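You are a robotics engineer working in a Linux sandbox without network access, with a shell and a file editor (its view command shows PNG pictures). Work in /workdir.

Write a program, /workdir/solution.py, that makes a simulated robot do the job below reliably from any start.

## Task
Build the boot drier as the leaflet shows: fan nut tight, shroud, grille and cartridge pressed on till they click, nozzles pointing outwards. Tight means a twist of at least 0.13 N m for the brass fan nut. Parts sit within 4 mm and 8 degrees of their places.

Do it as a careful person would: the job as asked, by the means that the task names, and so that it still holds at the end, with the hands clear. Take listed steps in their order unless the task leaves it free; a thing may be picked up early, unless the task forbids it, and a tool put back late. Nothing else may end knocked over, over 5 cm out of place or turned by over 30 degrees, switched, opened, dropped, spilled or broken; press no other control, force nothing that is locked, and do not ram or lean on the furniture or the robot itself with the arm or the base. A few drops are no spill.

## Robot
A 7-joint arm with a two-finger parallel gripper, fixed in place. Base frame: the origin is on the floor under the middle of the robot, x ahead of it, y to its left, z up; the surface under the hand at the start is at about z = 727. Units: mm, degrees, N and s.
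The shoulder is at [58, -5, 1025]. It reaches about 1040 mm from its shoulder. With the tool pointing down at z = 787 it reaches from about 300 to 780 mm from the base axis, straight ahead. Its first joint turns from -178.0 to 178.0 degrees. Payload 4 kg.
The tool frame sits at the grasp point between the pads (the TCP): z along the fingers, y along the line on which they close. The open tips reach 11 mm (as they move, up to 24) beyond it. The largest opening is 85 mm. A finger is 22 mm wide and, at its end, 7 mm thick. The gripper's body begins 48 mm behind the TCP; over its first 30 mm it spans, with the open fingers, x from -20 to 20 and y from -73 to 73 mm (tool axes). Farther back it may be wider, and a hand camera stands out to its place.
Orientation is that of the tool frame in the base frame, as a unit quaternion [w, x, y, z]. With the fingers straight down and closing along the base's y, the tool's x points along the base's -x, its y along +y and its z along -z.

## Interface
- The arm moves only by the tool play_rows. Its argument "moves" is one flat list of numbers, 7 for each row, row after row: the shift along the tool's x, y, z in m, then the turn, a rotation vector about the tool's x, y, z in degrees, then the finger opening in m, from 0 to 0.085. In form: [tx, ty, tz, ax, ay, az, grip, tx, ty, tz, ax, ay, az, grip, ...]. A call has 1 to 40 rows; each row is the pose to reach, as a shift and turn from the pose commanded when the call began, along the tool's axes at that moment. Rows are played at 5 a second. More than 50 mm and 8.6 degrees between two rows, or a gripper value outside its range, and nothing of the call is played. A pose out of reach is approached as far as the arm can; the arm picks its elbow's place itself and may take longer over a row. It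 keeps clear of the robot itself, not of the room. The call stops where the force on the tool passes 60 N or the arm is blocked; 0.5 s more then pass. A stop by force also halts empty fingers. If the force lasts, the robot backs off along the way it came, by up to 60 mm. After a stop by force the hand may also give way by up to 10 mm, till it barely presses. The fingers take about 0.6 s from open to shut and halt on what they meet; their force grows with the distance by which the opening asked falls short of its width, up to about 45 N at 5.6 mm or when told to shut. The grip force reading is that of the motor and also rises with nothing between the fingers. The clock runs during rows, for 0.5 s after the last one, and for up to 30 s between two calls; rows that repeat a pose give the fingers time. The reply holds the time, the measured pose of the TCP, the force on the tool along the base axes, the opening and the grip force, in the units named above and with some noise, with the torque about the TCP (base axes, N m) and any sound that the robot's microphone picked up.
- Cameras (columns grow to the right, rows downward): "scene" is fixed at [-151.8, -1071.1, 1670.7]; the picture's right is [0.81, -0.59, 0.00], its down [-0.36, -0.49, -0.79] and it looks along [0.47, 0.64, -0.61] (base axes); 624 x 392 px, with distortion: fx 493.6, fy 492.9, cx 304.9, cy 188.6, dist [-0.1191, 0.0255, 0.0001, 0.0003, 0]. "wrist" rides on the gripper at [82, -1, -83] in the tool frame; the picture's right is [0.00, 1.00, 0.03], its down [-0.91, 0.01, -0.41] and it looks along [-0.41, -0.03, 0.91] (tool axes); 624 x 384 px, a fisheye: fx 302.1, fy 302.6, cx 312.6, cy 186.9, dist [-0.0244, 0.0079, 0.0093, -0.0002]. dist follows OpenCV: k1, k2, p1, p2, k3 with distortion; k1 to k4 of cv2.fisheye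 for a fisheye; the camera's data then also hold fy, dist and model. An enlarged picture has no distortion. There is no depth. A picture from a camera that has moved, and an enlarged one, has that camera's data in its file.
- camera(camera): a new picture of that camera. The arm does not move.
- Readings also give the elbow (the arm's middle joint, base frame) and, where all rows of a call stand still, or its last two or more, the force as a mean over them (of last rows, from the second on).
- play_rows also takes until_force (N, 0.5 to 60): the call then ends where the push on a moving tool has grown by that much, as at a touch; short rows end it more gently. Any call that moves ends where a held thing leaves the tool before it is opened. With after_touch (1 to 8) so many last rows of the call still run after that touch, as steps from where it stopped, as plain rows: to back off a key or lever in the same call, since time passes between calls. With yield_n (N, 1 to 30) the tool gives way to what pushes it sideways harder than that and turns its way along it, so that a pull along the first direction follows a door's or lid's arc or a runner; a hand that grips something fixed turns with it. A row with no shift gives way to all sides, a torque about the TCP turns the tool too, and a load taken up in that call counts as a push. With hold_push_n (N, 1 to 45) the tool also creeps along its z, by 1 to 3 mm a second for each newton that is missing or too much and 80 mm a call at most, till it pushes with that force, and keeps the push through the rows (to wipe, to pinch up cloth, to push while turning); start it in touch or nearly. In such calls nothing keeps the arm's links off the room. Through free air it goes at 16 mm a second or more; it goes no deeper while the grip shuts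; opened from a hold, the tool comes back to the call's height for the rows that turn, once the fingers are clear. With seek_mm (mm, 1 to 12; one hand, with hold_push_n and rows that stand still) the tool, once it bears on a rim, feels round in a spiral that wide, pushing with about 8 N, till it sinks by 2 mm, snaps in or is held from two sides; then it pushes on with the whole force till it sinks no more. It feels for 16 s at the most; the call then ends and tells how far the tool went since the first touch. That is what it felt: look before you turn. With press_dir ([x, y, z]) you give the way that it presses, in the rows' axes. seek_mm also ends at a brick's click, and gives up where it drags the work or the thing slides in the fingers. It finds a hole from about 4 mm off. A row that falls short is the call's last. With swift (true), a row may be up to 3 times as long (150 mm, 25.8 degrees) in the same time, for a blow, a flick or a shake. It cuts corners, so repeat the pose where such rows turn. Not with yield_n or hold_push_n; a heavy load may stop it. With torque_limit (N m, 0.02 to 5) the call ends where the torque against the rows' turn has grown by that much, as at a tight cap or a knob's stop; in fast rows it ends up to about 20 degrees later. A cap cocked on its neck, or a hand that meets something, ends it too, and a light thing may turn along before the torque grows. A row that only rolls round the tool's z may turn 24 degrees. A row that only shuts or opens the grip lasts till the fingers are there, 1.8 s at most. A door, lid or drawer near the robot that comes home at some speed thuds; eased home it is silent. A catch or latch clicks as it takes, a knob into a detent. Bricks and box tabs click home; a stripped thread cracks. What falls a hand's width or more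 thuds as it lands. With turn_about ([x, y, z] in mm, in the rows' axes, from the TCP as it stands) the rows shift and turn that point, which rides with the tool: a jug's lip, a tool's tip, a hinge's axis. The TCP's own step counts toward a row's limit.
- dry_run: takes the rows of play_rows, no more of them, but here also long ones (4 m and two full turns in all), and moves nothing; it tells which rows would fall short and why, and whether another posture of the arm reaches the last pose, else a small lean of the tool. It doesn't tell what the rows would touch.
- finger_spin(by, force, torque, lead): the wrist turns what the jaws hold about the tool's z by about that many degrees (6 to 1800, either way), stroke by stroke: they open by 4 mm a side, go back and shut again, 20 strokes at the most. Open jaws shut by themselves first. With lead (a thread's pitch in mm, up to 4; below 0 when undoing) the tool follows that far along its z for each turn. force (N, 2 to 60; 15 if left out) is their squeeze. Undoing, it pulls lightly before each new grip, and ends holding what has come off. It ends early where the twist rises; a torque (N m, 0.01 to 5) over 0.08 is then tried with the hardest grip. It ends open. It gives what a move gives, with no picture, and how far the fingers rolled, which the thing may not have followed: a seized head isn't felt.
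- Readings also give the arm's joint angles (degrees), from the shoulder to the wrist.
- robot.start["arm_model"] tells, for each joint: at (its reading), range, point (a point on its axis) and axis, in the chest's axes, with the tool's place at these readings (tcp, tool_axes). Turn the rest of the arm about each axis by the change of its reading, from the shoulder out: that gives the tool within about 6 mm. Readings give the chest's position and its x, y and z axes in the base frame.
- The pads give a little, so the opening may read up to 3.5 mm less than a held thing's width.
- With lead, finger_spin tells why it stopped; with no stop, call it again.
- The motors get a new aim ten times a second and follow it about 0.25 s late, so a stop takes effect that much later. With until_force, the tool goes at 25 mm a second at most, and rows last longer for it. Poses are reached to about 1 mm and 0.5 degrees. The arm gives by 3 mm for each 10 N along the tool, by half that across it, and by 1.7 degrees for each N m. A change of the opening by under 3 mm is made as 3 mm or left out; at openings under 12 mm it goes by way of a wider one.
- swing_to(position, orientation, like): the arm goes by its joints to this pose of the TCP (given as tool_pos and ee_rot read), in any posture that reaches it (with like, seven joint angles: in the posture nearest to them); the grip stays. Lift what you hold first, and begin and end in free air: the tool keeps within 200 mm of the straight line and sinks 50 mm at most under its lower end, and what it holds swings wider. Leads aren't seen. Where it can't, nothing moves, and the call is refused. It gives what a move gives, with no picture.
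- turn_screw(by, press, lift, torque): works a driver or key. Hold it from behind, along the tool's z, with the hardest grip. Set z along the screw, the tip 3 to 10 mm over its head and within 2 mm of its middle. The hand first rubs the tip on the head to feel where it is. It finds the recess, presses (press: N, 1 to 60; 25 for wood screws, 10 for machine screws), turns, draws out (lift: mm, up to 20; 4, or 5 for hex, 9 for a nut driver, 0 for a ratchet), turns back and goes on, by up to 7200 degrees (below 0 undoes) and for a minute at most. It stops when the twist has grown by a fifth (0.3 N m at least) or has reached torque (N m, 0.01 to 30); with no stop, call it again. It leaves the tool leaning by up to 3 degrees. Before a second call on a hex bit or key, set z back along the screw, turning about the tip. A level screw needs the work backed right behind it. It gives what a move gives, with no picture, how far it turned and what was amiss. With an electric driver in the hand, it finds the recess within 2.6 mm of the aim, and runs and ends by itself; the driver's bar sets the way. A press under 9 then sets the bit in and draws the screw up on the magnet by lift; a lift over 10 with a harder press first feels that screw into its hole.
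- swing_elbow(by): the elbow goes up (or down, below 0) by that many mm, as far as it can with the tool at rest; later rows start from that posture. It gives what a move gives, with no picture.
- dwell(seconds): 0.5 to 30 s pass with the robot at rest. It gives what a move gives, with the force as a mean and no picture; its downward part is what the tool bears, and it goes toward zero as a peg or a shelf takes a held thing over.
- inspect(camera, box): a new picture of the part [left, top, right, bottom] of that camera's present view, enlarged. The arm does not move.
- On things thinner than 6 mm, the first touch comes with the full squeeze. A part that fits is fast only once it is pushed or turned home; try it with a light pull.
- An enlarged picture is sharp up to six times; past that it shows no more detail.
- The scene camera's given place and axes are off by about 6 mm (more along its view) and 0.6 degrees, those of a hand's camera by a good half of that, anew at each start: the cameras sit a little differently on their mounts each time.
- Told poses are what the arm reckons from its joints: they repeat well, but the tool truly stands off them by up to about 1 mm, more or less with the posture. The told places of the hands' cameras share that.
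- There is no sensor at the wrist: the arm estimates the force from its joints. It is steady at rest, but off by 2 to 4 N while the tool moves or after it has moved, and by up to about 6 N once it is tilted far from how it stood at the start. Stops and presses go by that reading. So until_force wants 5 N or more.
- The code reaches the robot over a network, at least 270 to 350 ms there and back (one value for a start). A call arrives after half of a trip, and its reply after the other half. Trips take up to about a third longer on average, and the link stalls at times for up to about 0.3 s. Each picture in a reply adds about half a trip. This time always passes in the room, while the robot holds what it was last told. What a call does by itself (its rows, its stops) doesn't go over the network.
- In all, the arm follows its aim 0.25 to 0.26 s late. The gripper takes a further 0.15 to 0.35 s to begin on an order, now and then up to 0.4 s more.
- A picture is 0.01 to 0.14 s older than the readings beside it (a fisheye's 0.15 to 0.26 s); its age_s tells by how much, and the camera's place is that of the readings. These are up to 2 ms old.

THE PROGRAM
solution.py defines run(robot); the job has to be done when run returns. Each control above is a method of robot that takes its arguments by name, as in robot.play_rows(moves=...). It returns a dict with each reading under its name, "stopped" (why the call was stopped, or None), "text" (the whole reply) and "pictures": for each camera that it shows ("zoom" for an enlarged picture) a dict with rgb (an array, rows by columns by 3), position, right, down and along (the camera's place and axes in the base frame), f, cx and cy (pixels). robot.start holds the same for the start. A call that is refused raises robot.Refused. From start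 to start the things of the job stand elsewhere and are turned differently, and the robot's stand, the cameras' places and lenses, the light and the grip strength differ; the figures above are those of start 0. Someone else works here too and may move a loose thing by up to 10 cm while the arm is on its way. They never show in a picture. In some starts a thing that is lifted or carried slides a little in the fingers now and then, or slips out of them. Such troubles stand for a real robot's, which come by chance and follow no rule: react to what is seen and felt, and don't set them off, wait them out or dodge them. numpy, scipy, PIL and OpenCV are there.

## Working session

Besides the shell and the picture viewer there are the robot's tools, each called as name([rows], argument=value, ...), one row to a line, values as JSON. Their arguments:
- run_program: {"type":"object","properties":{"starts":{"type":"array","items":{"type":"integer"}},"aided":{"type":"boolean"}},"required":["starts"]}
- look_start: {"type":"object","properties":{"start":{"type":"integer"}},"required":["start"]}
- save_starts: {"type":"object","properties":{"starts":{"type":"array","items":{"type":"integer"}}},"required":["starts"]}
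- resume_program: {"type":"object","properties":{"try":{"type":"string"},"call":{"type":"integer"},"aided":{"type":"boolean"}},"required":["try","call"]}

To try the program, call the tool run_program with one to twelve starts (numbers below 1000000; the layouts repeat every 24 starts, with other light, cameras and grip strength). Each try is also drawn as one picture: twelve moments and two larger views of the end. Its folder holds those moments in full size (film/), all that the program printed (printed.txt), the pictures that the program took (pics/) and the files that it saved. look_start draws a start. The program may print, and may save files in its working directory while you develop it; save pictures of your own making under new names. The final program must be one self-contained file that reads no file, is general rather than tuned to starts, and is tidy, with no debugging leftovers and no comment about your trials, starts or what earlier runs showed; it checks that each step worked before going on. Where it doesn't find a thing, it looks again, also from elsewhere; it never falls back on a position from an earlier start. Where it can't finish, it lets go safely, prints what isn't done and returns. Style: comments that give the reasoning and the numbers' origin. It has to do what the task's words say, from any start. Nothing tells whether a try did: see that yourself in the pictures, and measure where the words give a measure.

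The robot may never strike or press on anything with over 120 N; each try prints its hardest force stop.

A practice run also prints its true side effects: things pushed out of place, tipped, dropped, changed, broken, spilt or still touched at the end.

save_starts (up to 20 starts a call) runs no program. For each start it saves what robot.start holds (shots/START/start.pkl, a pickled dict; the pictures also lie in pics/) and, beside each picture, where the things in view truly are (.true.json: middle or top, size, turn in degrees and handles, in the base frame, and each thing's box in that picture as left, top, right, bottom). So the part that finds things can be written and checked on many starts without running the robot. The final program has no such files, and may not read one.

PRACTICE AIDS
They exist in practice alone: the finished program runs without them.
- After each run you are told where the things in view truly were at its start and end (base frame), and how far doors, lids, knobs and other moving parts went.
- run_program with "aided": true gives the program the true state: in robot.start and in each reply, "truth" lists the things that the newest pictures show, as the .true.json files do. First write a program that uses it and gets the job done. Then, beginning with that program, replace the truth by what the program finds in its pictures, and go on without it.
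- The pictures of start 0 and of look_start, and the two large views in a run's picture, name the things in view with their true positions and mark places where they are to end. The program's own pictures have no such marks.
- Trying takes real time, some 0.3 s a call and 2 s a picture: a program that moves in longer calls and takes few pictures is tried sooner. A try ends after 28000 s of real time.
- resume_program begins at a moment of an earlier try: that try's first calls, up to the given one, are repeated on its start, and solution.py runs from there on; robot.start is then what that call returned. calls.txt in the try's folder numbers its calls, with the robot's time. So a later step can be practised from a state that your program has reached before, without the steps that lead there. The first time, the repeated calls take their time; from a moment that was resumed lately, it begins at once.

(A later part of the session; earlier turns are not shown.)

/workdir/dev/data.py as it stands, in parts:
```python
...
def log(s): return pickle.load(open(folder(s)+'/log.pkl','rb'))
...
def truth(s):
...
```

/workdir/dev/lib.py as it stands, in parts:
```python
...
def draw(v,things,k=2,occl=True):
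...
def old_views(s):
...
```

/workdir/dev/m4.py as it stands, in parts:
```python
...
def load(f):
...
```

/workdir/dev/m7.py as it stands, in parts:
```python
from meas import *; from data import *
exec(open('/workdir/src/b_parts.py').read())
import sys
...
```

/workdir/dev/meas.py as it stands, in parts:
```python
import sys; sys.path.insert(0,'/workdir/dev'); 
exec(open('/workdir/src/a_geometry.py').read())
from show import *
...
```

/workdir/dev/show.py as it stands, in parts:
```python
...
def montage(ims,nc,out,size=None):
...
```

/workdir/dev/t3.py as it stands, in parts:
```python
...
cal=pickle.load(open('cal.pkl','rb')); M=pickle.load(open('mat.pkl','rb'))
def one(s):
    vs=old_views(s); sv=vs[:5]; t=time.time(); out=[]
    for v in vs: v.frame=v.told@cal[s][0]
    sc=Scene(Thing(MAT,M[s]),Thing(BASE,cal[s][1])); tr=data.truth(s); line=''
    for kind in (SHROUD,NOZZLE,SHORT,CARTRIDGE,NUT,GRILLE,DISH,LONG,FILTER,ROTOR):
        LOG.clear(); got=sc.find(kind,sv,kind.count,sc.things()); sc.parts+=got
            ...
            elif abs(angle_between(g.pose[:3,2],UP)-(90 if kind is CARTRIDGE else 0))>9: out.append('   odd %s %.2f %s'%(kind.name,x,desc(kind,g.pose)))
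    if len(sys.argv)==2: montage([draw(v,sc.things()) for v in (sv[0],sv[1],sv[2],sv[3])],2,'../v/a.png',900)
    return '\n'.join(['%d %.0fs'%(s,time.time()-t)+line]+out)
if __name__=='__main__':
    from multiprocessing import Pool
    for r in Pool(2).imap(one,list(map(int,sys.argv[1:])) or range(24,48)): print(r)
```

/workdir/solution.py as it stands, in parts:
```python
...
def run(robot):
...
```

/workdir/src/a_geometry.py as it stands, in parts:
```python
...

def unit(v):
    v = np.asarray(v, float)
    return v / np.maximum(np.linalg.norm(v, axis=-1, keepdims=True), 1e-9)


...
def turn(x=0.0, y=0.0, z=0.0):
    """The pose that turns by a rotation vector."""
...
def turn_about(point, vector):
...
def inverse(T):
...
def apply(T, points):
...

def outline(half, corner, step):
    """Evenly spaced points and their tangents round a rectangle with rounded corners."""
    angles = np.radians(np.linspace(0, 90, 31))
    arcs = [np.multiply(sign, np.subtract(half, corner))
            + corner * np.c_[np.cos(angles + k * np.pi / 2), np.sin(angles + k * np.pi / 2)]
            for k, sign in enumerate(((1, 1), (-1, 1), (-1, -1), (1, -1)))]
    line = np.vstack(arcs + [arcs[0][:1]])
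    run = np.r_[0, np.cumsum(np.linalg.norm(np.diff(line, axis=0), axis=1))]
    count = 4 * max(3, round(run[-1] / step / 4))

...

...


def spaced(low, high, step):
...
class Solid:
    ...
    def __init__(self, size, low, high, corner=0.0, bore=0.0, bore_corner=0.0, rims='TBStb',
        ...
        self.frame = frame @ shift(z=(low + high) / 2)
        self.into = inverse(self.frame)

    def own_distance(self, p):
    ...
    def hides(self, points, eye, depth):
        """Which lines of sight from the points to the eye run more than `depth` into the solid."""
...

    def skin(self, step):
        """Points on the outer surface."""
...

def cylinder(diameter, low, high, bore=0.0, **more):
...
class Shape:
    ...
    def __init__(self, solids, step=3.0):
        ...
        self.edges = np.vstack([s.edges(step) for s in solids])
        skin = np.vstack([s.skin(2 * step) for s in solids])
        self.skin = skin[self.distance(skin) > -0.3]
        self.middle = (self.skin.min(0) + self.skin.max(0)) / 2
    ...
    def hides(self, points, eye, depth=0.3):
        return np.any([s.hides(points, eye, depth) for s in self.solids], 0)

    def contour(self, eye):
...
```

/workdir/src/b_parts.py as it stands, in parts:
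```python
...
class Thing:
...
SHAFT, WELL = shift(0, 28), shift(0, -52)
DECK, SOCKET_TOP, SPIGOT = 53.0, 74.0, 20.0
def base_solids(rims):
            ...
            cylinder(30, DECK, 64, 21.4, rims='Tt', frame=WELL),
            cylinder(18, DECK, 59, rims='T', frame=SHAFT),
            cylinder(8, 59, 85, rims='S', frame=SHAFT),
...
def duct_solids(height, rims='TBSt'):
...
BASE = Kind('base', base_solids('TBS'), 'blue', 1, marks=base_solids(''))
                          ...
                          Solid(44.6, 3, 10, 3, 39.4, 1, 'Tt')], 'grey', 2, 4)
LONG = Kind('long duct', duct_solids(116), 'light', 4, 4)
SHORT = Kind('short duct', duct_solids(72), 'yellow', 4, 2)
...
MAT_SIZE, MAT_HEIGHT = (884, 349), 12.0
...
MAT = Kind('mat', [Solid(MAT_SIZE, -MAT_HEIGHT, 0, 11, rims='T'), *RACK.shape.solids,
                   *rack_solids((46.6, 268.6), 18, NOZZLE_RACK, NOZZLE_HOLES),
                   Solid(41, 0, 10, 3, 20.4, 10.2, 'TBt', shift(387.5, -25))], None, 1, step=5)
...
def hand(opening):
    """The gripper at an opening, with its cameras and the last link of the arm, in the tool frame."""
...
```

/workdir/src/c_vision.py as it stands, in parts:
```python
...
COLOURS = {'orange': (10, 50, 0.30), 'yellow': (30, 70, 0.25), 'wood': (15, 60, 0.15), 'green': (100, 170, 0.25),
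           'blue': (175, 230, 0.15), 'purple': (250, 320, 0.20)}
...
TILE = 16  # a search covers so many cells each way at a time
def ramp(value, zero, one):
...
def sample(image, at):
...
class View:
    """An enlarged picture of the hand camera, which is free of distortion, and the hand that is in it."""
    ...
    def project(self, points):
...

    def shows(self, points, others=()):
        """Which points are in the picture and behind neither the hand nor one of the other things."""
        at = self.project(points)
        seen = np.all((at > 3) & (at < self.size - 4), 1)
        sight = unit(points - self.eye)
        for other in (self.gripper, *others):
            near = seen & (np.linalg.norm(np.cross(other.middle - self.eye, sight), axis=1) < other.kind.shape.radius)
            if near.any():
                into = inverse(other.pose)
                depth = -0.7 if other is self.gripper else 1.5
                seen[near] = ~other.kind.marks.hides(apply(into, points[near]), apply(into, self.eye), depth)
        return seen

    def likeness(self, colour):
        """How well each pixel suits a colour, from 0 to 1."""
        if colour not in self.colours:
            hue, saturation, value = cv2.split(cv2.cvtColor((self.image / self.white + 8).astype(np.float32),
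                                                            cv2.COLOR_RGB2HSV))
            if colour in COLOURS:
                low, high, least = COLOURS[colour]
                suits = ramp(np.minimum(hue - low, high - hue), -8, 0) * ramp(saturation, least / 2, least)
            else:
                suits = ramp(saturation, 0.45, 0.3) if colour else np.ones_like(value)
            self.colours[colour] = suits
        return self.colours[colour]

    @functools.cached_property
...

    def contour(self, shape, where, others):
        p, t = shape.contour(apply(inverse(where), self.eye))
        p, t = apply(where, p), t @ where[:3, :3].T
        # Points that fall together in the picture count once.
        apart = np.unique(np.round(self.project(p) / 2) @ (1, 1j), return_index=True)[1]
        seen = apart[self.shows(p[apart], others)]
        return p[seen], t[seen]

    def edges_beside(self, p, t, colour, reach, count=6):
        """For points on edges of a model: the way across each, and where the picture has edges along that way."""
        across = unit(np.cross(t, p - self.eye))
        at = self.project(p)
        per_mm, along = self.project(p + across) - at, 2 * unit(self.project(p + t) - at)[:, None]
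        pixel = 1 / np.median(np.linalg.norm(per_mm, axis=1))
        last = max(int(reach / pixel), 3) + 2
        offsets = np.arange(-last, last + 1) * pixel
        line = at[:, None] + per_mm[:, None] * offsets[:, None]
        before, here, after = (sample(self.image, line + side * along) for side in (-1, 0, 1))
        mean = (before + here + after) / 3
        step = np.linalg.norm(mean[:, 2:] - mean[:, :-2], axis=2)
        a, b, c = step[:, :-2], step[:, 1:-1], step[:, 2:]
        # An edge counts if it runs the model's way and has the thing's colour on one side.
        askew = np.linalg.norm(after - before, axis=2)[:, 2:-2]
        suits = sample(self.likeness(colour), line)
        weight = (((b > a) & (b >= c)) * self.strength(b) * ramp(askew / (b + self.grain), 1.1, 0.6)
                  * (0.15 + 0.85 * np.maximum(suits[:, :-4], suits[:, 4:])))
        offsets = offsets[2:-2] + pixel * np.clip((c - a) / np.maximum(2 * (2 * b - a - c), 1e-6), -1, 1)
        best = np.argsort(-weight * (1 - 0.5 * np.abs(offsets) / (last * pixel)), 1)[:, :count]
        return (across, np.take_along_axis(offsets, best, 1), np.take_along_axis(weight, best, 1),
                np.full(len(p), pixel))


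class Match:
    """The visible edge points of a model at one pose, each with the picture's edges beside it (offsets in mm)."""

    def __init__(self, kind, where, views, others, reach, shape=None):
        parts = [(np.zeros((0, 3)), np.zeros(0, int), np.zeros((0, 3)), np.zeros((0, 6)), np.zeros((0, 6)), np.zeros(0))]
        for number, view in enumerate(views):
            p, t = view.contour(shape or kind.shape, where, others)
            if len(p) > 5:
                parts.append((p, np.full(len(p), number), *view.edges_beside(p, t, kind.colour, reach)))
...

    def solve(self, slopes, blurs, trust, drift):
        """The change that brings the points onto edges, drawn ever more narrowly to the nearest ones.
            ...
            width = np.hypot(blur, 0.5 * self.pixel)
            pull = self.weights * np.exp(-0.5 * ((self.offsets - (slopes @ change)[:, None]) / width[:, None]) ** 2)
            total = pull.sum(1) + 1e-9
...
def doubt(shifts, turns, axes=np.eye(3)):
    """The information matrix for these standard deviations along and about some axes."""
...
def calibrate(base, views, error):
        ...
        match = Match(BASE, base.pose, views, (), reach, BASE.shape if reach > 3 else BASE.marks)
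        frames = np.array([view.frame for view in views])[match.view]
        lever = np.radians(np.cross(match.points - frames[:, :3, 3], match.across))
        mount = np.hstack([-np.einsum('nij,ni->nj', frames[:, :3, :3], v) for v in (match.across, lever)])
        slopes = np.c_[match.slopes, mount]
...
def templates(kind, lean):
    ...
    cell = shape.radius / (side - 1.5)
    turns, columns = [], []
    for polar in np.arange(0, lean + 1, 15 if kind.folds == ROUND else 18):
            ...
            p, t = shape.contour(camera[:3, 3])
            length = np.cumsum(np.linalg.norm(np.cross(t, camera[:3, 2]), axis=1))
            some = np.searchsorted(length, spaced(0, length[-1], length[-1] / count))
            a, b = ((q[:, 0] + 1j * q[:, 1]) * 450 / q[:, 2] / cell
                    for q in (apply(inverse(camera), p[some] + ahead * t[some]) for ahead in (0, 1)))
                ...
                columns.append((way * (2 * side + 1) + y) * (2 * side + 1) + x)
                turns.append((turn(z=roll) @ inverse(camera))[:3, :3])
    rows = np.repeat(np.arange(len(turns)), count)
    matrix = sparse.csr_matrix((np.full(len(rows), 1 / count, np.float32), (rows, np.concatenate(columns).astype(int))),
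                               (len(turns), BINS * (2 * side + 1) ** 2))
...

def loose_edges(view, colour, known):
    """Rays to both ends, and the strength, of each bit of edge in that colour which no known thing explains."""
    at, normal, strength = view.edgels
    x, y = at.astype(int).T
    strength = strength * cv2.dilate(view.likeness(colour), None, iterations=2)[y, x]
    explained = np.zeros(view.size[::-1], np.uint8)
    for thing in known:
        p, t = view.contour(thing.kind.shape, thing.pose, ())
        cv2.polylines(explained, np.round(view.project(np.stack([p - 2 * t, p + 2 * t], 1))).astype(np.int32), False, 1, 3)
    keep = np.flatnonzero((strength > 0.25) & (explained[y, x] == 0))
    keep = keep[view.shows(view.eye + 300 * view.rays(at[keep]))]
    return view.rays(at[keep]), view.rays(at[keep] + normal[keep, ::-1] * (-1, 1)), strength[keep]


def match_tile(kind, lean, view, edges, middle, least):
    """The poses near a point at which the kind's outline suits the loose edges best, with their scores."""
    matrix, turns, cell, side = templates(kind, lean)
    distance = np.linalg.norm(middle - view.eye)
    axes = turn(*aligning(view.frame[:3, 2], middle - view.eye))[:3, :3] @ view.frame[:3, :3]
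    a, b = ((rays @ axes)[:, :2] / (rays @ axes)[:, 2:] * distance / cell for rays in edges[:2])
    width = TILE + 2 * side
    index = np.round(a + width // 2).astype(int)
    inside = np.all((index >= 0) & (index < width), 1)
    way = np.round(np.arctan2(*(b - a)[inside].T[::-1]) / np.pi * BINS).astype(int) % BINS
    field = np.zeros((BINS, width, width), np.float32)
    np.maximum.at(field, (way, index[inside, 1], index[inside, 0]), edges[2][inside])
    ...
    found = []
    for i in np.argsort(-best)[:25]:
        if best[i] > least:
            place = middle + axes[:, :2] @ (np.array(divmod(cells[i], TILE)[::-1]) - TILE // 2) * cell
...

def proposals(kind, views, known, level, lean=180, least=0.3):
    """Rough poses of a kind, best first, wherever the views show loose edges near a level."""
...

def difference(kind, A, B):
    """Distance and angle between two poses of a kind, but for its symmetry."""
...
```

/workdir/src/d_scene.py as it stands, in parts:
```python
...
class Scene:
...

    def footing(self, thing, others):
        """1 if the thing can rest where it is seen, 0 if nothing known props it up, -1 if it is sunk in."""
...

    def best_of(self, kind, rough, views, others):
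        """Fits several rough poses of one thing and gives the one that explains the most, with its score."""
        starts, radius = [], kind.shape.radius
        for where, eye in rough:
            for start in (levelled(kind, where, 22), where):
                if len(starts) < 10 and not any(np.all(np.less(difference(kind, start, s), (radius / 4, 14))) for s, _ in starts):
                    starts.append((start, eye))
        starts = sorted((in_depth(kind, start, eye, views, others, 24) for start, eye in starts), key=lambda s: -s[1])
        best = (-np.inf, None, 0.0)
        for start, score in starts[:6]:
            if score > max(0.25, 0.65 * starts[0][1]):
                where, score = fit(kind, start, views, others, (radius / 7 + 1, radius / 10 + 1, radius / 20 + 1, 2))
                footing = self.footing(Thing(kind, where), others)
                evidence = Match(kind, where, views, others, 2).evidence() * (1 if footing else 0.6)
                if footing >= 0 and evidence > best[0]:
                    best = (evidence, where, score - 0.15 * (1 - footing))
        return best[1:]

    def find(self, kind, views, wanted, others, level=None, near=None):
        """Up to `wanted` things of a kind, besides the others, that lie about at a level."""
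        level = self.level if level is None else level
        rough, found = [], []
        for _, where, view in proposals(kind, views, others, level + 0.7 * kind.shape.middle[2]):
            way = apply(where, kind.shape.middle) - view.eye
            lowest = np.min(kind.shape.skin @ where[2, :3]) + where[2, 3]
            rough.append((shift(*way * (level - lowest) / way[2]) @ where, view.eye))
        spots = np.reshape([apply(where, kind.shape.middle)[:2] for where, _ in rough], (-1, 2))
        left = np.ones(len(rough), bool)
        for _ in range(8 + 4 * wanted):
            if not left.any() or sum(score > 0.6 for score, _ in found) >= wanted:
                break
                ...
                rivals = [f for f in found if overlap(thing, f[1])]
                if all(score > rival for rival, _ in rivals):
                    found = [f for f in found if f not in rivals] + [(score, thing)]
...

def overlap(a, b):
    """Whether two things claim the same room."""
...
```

```bash
cd /workdir
grep -h -c refused runs/011*/out.txt | tr '\n' ' '; grep -h none runs/011*/out.txt | wc -l; head -qn1 runs/011*/out.txt | tr '\n' ' '
python3 - <<'E'
p='src/a_geometry.py'; s=open(p).read()
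s=s.replace('''def outline(half, corner, step):
    """Evenly spaced points and their tangents round a rectangle with rounded corners."""
    angles = np.radians(np.linspace(0, 90, 31))
    arcs = [np.multiply(sign, np.subtract(half, corner))
            + corner * np.c_[np.cos(angles + k * np.pi / 2), np.sin(angles + k * np.pi / 2)]
            for k, sign in enumerate(((1, 1), (-1, 1), (-1, -1), (1, -1)))]
    line = np.vstack(arcs + [arcs[0][:1]])
''','''def polygon(half, corner, count):
    """A closed line round a rectangle with rounded corners, with so many points on each corner."""
    angles = np.radians(np.linspace(0, 90, count))
    arcs = [np.multiply(sign, np.subtract(half, corner))
            + corner * np.c_[np.cos(angles + k * np.pi / 2), np.sin(angles + k * np.pi / 2)]
            for k, sign in enumerate(((1, 1), (-1, 1), (-1, -1), (1, -1)))]
    return np.vstack(arcs + [arcs[0][:1]])


def outline(half, corner, step):
    """Evenly spaced points and their tangents on that line."""
    line = polygon(half, corner, 31)
''')
s=s.replace('''        self.into = inverse(self.frame)
''','''        self.into, self.radius = inverse(self.frame), np.linalg.norm(self.half)
''')
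s=s.replace('''    def skin(self, step):''','''    def hull(self):
        """The corners of a convex body that is nowhere more than 0.2 mm smaller than the solid."""
        count, rings = int(1.5 + 1.5 * np.sqrt(self.corner)), []
        for angle in np.linspace(0, np.pi / 2, count) if self.soft else [0]:
            inward, downward = self.corner * (1 - np.cos(angle)), self.soft * self.corner * (1 - np.sin(angle))
            ring = polygon(self.half[:2] - inward, self.corner - inward, count)[:-1]
            rings += [np.c_[ring, np.full(len(ring), sign * (self.half[2] - downward))] for sign in (1, -1)]
        return apply(self.frame, np.vstack(rings))

    def skin(self, step):''')
s=s.replace('''        skin = np.vstack([s.skin(2 * step) for s in solids])
''','''        self.hulls = [s.hull() for s in solids]
        self.balls = np.array([[*s.frame[:3, 3], s.radius] for s in solids])
        skin = np.vstack([s.skin(2 * step) for s in solids])
''')
s=s.replace('''        return np.any([s.hides(points, eye, depth) for s in self.solids], 0)
''','''        to_balls, hidden = self.balls[:, :3] - eye, np.zeros(len(points), bool)
        passes = np.sum(to_balls ** 2, 1) - (unit(points - eye) @ to_balls.T) ** 2 < self.balls[:, 3] ** 2
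        for solid, near in zip(self.solids, passes.T):
            near = near & ~hidden
            if solid.half.min() > depth and near.any():
                hidden[near] = solid.hides(points[near], eye, depth)
        return hidden
''')
s=s.replace('''    return v / np.maximum(np.linalg.norm(v, axis=-1, keepdims=True), 1e-9)
''','''    return v / np.maximum(length(v), 1e-9)[..., None]
''').replace('''def unit(v):''','''def length(v):
    return np.sqrt(np.einsum('...i,...i', v, v))


def unit(v):''')
open(p,'w').write(s)

p='src/c_vision.py'; s=open(p).read()
a=s.index("    def shows("); b=s.index("    def likeness")
s=s[:a]+'''    def shows(self, points, others=()):
        """Which points are in the picture and behind neither the hand nor one of the other things."""
        at = self.project(points)
        seen = np.all((at > 3) & (at < self.size - 4), 1)
        sight = unit(points - self.eye)
        for other in (self.gripper, *others):
            way = other.middle - self.eye
            near = seen & (way @ way - (sight @ way) ** 2 < other.kind.shape.radius ** 2)
            if near.any():
                into = inverse(other.pose)
                depth = -0.7 if other is self.gripper else 1.0
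                seen[near] = ~other.kind.marks.hides(apply(into, points[near]), apply(into, self.eye), depth)
        return seen

    def inset(self, shape, where, pixels):
        """How far pixels lie inside a shape's silhouette."""
        inset = np.full(len(pixels), -np.inf)
        for corners in shape.hulls:
            hull = cv2.convexHull(self.project(apply(where, corners)).astype(np.float32))[:, 0].astype(float)
            sides = np.roll(hull, -1, 0) - hull
            real = length(sides) > 0.05
            inward = unit(sides[real, ::-1] * (-1, 1))
            inset = np.maximum(inset, np.min(pixels @ inward.T - np.sum(hull[real] * inward, 1), 1, initial=np.inf))
        return inset

'''+s[b:]
a=s.index("    def contour(self, shape"); b=s.index("    def solve(")
s=s[:a]+'''    def contour(self, shape, where, others):
        p, t = shape.contour(apply(inverse(where), self.eye))
        p, t = apply(where, p), t @ where[:3, :3].T
        # Points that fall together in the picture count once.
        apart = np.unique(np.round(self.project(p) / 2) @ (1, 1e5), return_index=True)[1]
        seen = apart[self.shows(p[apart], others)]
        return p[seen], t[seen]

    def edges_beside(self, shape, where, others, colour, reach):
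        """For each visible edge point of a model: the way across, and where the picture has edges along that way."""
        p, t = self.contour(shape, where, others)
        if len(p) < 6:
            return None
        across = unit(np.cross(t, p - self.eye))
        at = self.project(p)
        per_mm, along = self.project(p + across) - at, 2 * unit(self.project(p + t) - at)[:, None]
        pixel = 1 / np.median(length(per_mm))
        last = max(int(reach / pixel), 3) + 2
        offsets = np.arange(-last, last + 1) * pixel
        line = at[:, None] + per_mm[:, None] * offsets[:, None]
        before, here, after = (sample(self.image, line + side * along) for side in (-1, 0, 1))
        mean = (before + here + after) / 3
        step = length(mean[:, 2:] - mean[:, :-2])
        a, b, c = step[:, :-2], step[:, 1:-1], step[:, 2:]
        askew = length(after - before)[:, 2:-2]
        weights = ((b > a) & (b >= c)) * self.strength(b) * ramp(askew / (b + self.grain), 1.1, 0.6)
        # An edge has the thing's colour on one side; that of the silhouette has it inside, and seldom outside too.
        inset, beside = self.inset(shape, where, np.r_[at, at + unit(per_mm)]).reshape(2, -1)
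        outer = inset < 0.1
        suits = sample(self.likeness(colour), line)
        inside, outside = np.where((beside > inset)[:, None], (suits[:, 4:], suits[:, :-4]), (suits[:, :-4], suits[:, 4:]))
        weights *= 0.15 + 0.85 * np.where(outer[:, None], inside * (1 - 0.3 * outside * (colour in COLOURS)),
                                          np.maximum(inside, outside))
        offsets = offsets[2:-2] + pixel * np.clip((c - a) / np.maximum(2 * (2 * b - a - c), 1e-6), -1, 1)
        # Of several edges the boldest draws most.
        pulls = weights * np.sqrt(b / np.max(b * (weights > 0.2) + self.grain, 1, keepdims=True))
        best = np.argsort(-pulls * (1 - 0.5 * np.abs(offsets) / (last * pixel)), 1)[:, :6]
        # An edge just inside the silhouette can't be told from it.
        clear = outer | (inset > 2.5)
        return [v[clear] for v in (p, across, outer, np.full(len(p), pixel), np.tile(self.frame, (len(p), 1, 1)),
                                   *(np.take_along_axis(v, best, 1) for v in (offsets, weights, pulls)))]


class Match:
    """The visible edge points of a model at one pose, each with the picture's edges beside it (offsets in mm)."""

    def __init__(self, kind, where, views, others, reach, shape=None):
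        self.pivot = apply(where, kind.shape.middle)
        parts = [[np.zeros((0, *size)) for size in ((3,), (3,), (), (), (4, 4), (6,), (6,), (6,))]]
        for view in views:
            margin = 0.7 * kind.shape.radius * view.f / length(self.pivot - view.eye)
            if np.all(np.abs(view.project(self.pivot) - view.size / 2) < view.size / 2 + margin):
                parts.append(view.edges_beside(shape or kind.shape, where, others, kind.colour, reach))
        (self.points, self.across, self.outer, self.pixel, self.frames,
         self.offsets, self.weights, self.pulls) = map(np.concatenate, zip(*filter(None, parts)))
        # How each point moves across its edge as the thing shifts (mm) and turns (degrees) about its middle.
        self.slopes = np.c_[self.across, np.radians(np.cross(self.points - self.pivot, self.across))]

    def agreement(self, moved=0.0, blur=0.3):
        """For each point: how well it lies on an edge."""
        width = np.hypot(blur, 0.8 * self.pixel)[:, None]
        return np.max(self.weights * np.exp(-0.5 * ((self.offsets - np.reshape(moved, (-1, 1))) / width) ** 2), 1)

    def score(self, moved=0.0, blur=0.3):
        """The share of the model's edges that the pictures show. Inner ones are often faint and count half."""
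        counts = 0.5 + 0.5 * self.outer
        return counts @ self.agreement(moved, blur) / (counts.sum() + 8)

    def evidence(self):
        """Grows with each point on an edge and falls with each that finds none: this compares rival poses."""
        return np.sum(self.agreement() - 0.2 - 0.15 * self.outer)

'''+s[b:]
s=s.replace("pull = self.weights * np.exp","pull = self.pulls * np.exp")
s=s.replace("        frames = np.array([view.frame for view in views])[match.view]\n","").replace("match.points - frames[:, :3, 3]","match.points - match.frames[:, :3, 3]").replace("'nij,ni->nj', frames[","'nij,ni->nj', match.frames[")
s=s.replace("""            length = np.cumsum(np.linalg.norm(np.cross(t, camera[:3, 2]), axis=1))
            some = np.searchsorted(length, spaced(0, length[-1], length[-1] / count))
""","""            run = np.cumsum(length(np.cross(t, camera[:3, 2])))
            some = np.searchsorted(run, spaced(0, run[-1], run[-1] / count))
""")
s=s.replace("turns, columns = [], []","turns, columns, runs = [], [], []").replace("""                turns.append((turn(z=roll) @ inverse(camera))[:3, :3])
""","""                turns.append((turn(z=roll) @ inverse(camera))[:3, :3])
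                runs.append(run[-1])
""").replace("""    matrix = sparse.csr_matrix((np.full(len(rows), 1 / count, np.float32), (rows""","""    # A side with few edges is the more easily matched by chance, so it counts for less.
    worth = np.repeat((np.array(runs) / max(runs)) ** 0.3 / count, count).astype(np.float32)
    matrix = sparse.csr_matrix((worth, (rows""")
a=s.index("def proposals"); b=s.index("def difference")
s=s[:a]+'''def proposals(kind, views, known, level, lean=180, within=lambda points: True):
    """Rough poses of a kind, best first, wherever the views show loose edges near a level."""
    found, stride, tiles = [], TILE * templates(kind, lean)[2], {}
    for view in views:
        edges = loose_edges(view, kind.colour, known)
        rays = edges[0][edges[0][:, 2] < -0.3]
        spots = view.eye + rays * (level - view.eye[2]) / rays[:, 2:]
        spots = spots[np.broadcast_to(within(spots), len(spots))]
        around = [np.round(spots[:, :2] / stride + step) @ (1, 1j) for step in itertools.product((-0.3, 0.3), repeat=2)]
        for tile, count in zip(*np.unique(around, return_counts=True)):
            if count > 30:
                tiles.setdefault((tile.real * stride, tile.imag * stride, level), []).append((view, edges))
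    for middle, seen in tiles.items():
        # The two views that have the tile nearest to their middle will do.
        for view, edges in sorted(seen, key=lambda s: length(s[0].project(middle) - s[0].size * (0.5, 0.45)))[:2]:
            found += match_tile(kind, lean, view, edges, np.array(middle))
    return sorted(found, key=lambda f: -f[0])


'''+s[b:]
s=s.replace("def match_tile(kind, lean, view, edges, middle, least):","def match_tile(kind, lean, view, edges, middle):").replace("best[i] > least","best[i] > 0.3")
a=s.index("def loose_edges"); b=s.index("def match_tile")
s=s[:a]+'''def loose_edges(view, colour, known):
    """Rays to both ends, and the strength, of each bit of edge in that colour which no known thing explains."""
    at, normal, strength = view.edgels
    x, y = at.astype(int).T
    strength = strength * cv2.dilate(view.likeness(colour), None, iterations=2)[y, x]
    explained = np.zeros(view.size[::-1], np.uint8)
    for corners in view.gripper.kind.marks.hulls:
        hull = np.clip(view.project(apply(view.gripper.pose, corners)), -3e4, 3e4).astype(np.int32)
        cv2.fillConvexPoly(explained, cv2.convexHull(hull), 1)
    for thing in known:
        if view.covers(thing.middle, thing.kind.shape.radius):
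            p, t = view.contour(thing.kind.shape, thing.pose, ())
            cv2.polylines(explained, np.round(view.project(np.stack([p - 2 * t, p + 2 * t], 1))).astype(np.int32), False, 1)
    keep = (strength > 0.25) & (cv2.dilate(explained, None)[y, x] == 0)
    return view.rays(at[keep]), view.rays(at[keep] + normal[keep, ::-1] * (-1, 1)), strength[keep]


'''+s[b:]
s=s.replace("""            margin = 0.7 * kind.shape.radius * view.f / length(self.pivot - view.eye)
            if np.all(np.abs(view.project(self.pivot) - view.size / 2) < view.size / 2 + margin):
""","""            if view.covers(self.pivot, 0.7 * kind.shape.radius):
""").replace("""    def shows(""","""    def covers(self, point, radius):
        \"\"\"Whether a part of this ball is in the picture.\"\"\"
        return np.all(np.abs(self.project(point) - self.size / 2) < self.size / 2 + radius * self.f / length(point - self.eye))

    def shows(""")
s=s.replace("""    a, b = ((rays @ axes)[:, :2] / (rays @ axes)[:, 2:] * distance / cell for rays in edges[:2])
    width = TILE + 2 * side
""","""    width = TILE + 2 * side
    near = edges[0] @ axes[:, 2] > np.cos(0.72 * width * cell / distance)
    edges = [values[near] for values in edges]
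    a, b = ((rays @ axes[:, :2]) / (rays @ axes[:, 2:]) * distance / cell for rays in edges[:2])
""")
s=s.replace("""    for i in np.argsort(-best)[:25]:
        if best[i] > 0.3:""","""    for i in np.argsort(-best)[:25]:
        if best[i] > max(0.3, 0.75 * best.max()):""")
open(p,'w').write(s)

p='src/b_parts.py'; s=open(p).read()
s=s.replace("""            cylinder(18, DECK, 59,""","""            cylinder(47, DECK, DECK + 0.3, rims=rims[:1], frame=SHAFT),
            cylinder(18, DECK, 59,""").replace("duct_solids(116), 'light'","duct_solids(116), 'grey'")
open(p,'w').write(s)

p='src/d_scene.py'; s=open(p).read()
a=s.index("    def best_of"); b=s.index("    def find")
s=s[:a]+'''    def best_of(self, kind, rough, views, others):
        """Fits several rough poses of one thing and gives the one that explains the most, with its score."""
        starts, radius = [], kind.shape.radius
        for where, eye in rough:
            # A thing's outline looks much alike from its two ends.
            flipped = where @ turn_about(kind.shape.middle, (180, 0, 0))
            for start in (levelled(kind, where, 25), levelled(kind, flipped, 25), where):
                if start[2, 2] > 0.99 or start[:3, 2] @ where[:3, 2] > 0 or len(starts) == 1:
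                    if not any(np.all(np.less(difference(kind, start, s), (radius / 4, 10))) for s, _ in starts):
                        starts.append((start, eye))
            if len(starts) >= 10:
                break
        starts = sorted((in_depth(kind, start, eye, views, others[1:], 24) for start, eye in starts), key=lambda s: -s[1])
        best, fitted = (-np.inf, None, 0.0), []
        for where, score in starts[:6]:
            if score < max(0.28, 0.7 * starts[0][1]):
                break
            flat = np.allclose(levelled(kind, where, 25), where)
            where, _ = fit(kind, where, views, others[1:], (radius / 7 + 1, radius / 10 + 1), doubt(10, (0.5, 0.5, 15) if flat else 15))
            if any(np.all(np.less(difference(kind, where, other), (1.5, 3))) for other in fitted):
                continue
            fitted.append(where)
            where, score = fit(kind, where, views, others, (radius / 10 + 1, radius / 20 + 1, 2))
            footing = self.footing(Thing(kind, where), others)
            evidence = Match(kind, where, views, others, 2).evidence() * (1 if footing else 0.6)
            if footing >= 0 and evidence > best[0]:
                best = (evidence, where, (score - 0.1 * (1 - footing)) * colour_share(Thing(kind, where), views, others))
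        return best[1:]

'''+s[b:]
s=s.replace("proposals(kind, views, others, level + 0.7 * kind.shape.middle[2])","proposals(kind, views, others, level + 0.7 * kind.shape.middle[2], within=lambda p: self.from_mat(p) < 220)")
s=s.replace('''    def footing(''','''    def from_mat(self, points):
        """How far points lie beside the mat."""
        return length(np.maximum(np.abs(apply(inverse(self.mat.pose), points)[..., :2]) - np.divide(MAT_SIZE, 2), 0))

    def footing(''')
s=s.replace('''def overlap(''','''def colour_share(thing, views, others):
    """From 0 to 1: whether the thing has its kind's colour all over."""
    suits, skin = [np.zeros(1)], thing.skin[::3]
    for view in views:
        if view.covers(thing.middle, 0):
            x, y = view.project(skin[view.shows(skin, others)]).round().astype(int).T
            bright = view.image[y, x].mean(1) / np.median(view.image[::16, ::16])
            shade = {'light': ramp(bright, 0.7, 1.1), 'dark': ramp(bright, 1.3, 0.9)}.get(thing.kind.colour, 1)
            suits.append(view.likeness(thing.kind.colour)[y, x] * shade)
    return ramp(np.concatenate(suits).mean(), 0.4, 0.75)


def overlap(''')
s=s.replace("""                if all(score > rival for rival, _ in rivals):""","""                if all(score > rival for rival, _ in rivals):""")
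open(p,'w').write(s)
E
cat >> dev/lib.py <<'E'
def new_views(s):
    d='/workdir/runs/011_start%d/'%s; L=pickle.load(open(d+'log.pkl','rb')); vs={}
    for l in L: vs.setdefault(l[0],[]).append(View(l[2],np.eye(4),np.ones(3),Thing(hand(85),l[1])))
    px=np.vstack([v.image[::8,::8].reshape(-1,3) for v in vs['first']]); px=px[(px.max(1)<240)&(px.min(1)>25)]
    w=np.median(px/px.mean(1,keepdims=True),0); B,M=pickle.load(open(d+'first.pkl','rb')); A=sum(vs.values(),[])
    for v in A: v.white=w
    b=Thing(BASE,B); err,sc=calibrate(b,vs['cal'],np.eye(4))
    for v in A: v.frame=v.told@err
    M,ms=fit(MAT,M,vs['survey'],[b],(15,10,6,3,2),doubt(10,(.05,.05,10)))
    return vs,Scene(Thing(MAT,M),b),pickle.load(open(d+'truth.pkl','rb')),(err,sc,ms)
E
cd dev; python3 - <<'E'
s=open('t3.py').read()
s=s.replace("""    vs=old_views(s); sv=vs[:5]; t=time.time(); out=[]
    for v in vs: v.frame=v.told@cal[s][0]
    sc=Scene(Thing(MAT,M[s]),Thing(BASE,cal[s][1])); tr=data.truth(s); line=''
""","""    t=time.time(); out=[]; line=''
    if s>100:
        vs=old_views(s-100); sv=vs[:5]
        for v in vs: v.frame=v.told@cal[s-100][0]
        sc=Scene(Thing(MAT,M[s-100]),Thing(BASE,cal[s-100][1])); tr=data.truth(s-100)
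    else:
        vs,sc,tr,(err,bs,ms)=new_views(s); sv=vs['survey']
        out.append('   base %.2f mat %.2f %s %s z %.1f'%(bs,ms,sc.base.middle-tr[0]['centre'],err[:3,3]-cal[s][0][:3,3],sc.level-tr[-1]['foot_top_z'][0]))
""").replace("    if len(sys.argv)==2: montage([draw(v,sc.things()) for v in (sv[0],sv[1],sv[2],sv[3])],2,'../v/a.png',900)\n","    pickle.dump([(t.kind.name,t.pose) for t in sc.things()],open('scene%d.pkl'%s,'wb'))\n").replace("range(24,48)","(24,25,27,29,31,32,34,46)")
open('t3.py','w').write(s)
E
export OMP_NUM_THREADS=1 OPENBLAS_NUM_THREADS=1; python3 t3.py
```

```text
0 0 0 0 0 0 0 0 0
[-0.0, -0.0, 1024.7] [0.1, -0.1, 1024.7] [0.1, 0.2, 1024.8] [-0.1, 0.0, 1024.9] [0.0, -0.0, 1024.9] [-0.1, 0.0, 1024.9] [0.1, 0.1, 1025.0] [-0.0, 0.1, 1024.8] 24 37s shr 0.64/0.00 noz 0.48/0.30 duc 0.70/0.00 car 1.00/0.40 nut 0.64/0.00 gri 0.85/0.00 dis 0.73/0.00 duc 0.66/0.22 fil 0.71/0.00 rot 0.51/0.11
   base 0.79 mat 0.57 [-0.36  0.46 -0.67] [ 1.08 -0.05 -0.56] z -0.6
   MISSING nozzle
   MISSING cartridge
   odd fan nut 0.64 [ 476.2 -160.8  744.7] yaw 53.4 tilt 179.4
25 42s shr 0.71/0.00 noz 0.57/0.35 duc 0.64/0.00 car 0.58/0.00 nut 0.68/0.00 gri 0.79/0.00 dis 0.71/0.00 duc 0.70/0.00 fil 1.00/0.33 rot 0.60/0.35
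   base 0.81 mat 0.58 [ 1.08 -0.59 -0.7 ] [-1.15 -0.55  0.4 ] z -1.0
   MISSING nozzle
   odd fan nut 0.68 [ 558.3 -111.6  753.8] yaw -90.1 tilt 173.1
   odd grille 0.79 [ 790.4 -334.6  754.4] yaw 157.6 tilt 18.6
   MISSING filter
27 47s shr 0.66/0.00 noz 0.56/0.32 duc 0.50/0.00 car 0.41/0.00 nut 0.64/0.00 gri 0.61/0.00 dis 0.75/0.00 duc 0.49/0.40 fil 0.55/0.46 rot 0.58/0.27
   base 0.78 mat 0.60 [-0.04  0.14  0.29] [ 0.1   0.43 -1.11] z 0.5
   MISSING nozzle
   MISSING long duct
   WRONG long duct 0.49 [685.1 314.4 801.3] yaw 8.8 tilt 178.5 [686.0, 312.0, 790.0] 0
   odd filter 0.55 [ 588.3 -160.4  745.9] yaw -18.5 tilt 12.1
29 60s shr 0.43/0.00 noz 0.41/0.33 duc 0.44/0.32 car 1.00/0.31 nut 1.00/0.38 gri 1.00/0.33 dis 0.44/0.41 duc 0.41/0.33 fil 0.41/0.38 rot 0.52/0.49
   base 0.79 mat 0.39 [-0.49 -0.5  -0.17] [-0.62  0.36 -1.32] z 0.4
   MISSING nozzle
   MISSING short duct
   MISSING cartridge
   MISSING fan nut
   MISSING grille
31 38s shr 0.75/0.00 noz 0.50/0.34 duc 0.61/0.00 car 0.52/0.00 nut 0.75/0.00 gri 0.81/0.00 dis 0.75/0.00 duc 0.69/0.33 fil 1.00/0.38 rot 0.64/0.00
   base 0.78 mat 0.60 [-0.68 -0.3  -0.09] [-1.51  0.91 -0.96] z 0.2
   MISSING filter
32 70s shr 1.00/0.39 noz 0.47/0.29 duc 0.44/0.36 car 1.00/0.29 nut 1.00/0.35 gri 1.00/0.34 dis 0.46/0.27 duc 0.41/0.35 fil 0.45/0.30 rot 0.52/0.44
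   base 0.75 mat 0.39 [ 1.14  0.12 -0.29] [-0.23 -0.33  1.  ] z -1.0
   MISSING shroud
   MISSING nozzle
   MISSING short duct
   MISSING cartridge
   MISSING fan nut
   MISSING grille
   WRONG drip dish 0.46 [575.6 329.1 758.9] yaw 164.1 tilt 7.8 [576.0, 327.0, 758.0] 0
   MISSING long duct
   WRONG fan rotor 0.52 [ 619.7 -425.2  767.6] yaw 113.5 tilt 161.4 [504.0, -166.0, 763.0] 0
34 40s shr 0.70/0.00 noz 0.55/0.29 duc 0.65/0.00 car 0.57/0.00 nut 1.00/0.00 gri 0.76/0.00 dis 0.67/0.00 duc 0.78/0.00 fil 0.73/0.00 rot 0.59/0.23
   base 0.82 mat 0.60 [-0.41 -0.82 -0.1 ] [ 0.8  -0.91  0.72] z 0.2
   MISSING nozzle
   MISSING fan nut
46 37s shr 0.66/0.00 noz 0.48/0.34 duc 0.62/0.00 car 0.53/0.00 nut 0.64/0.00 gri 0.75/0.00 dis 0.70/0.00 duc 0.65/0.00 fil 0.73/0.00 rot 0.60/0.00
   base 0.81 mat 0.55 [-0.21  0.53 -0.03] [-0.2   0.69 -0.79] z -0.1
   MISSING nozzle
```

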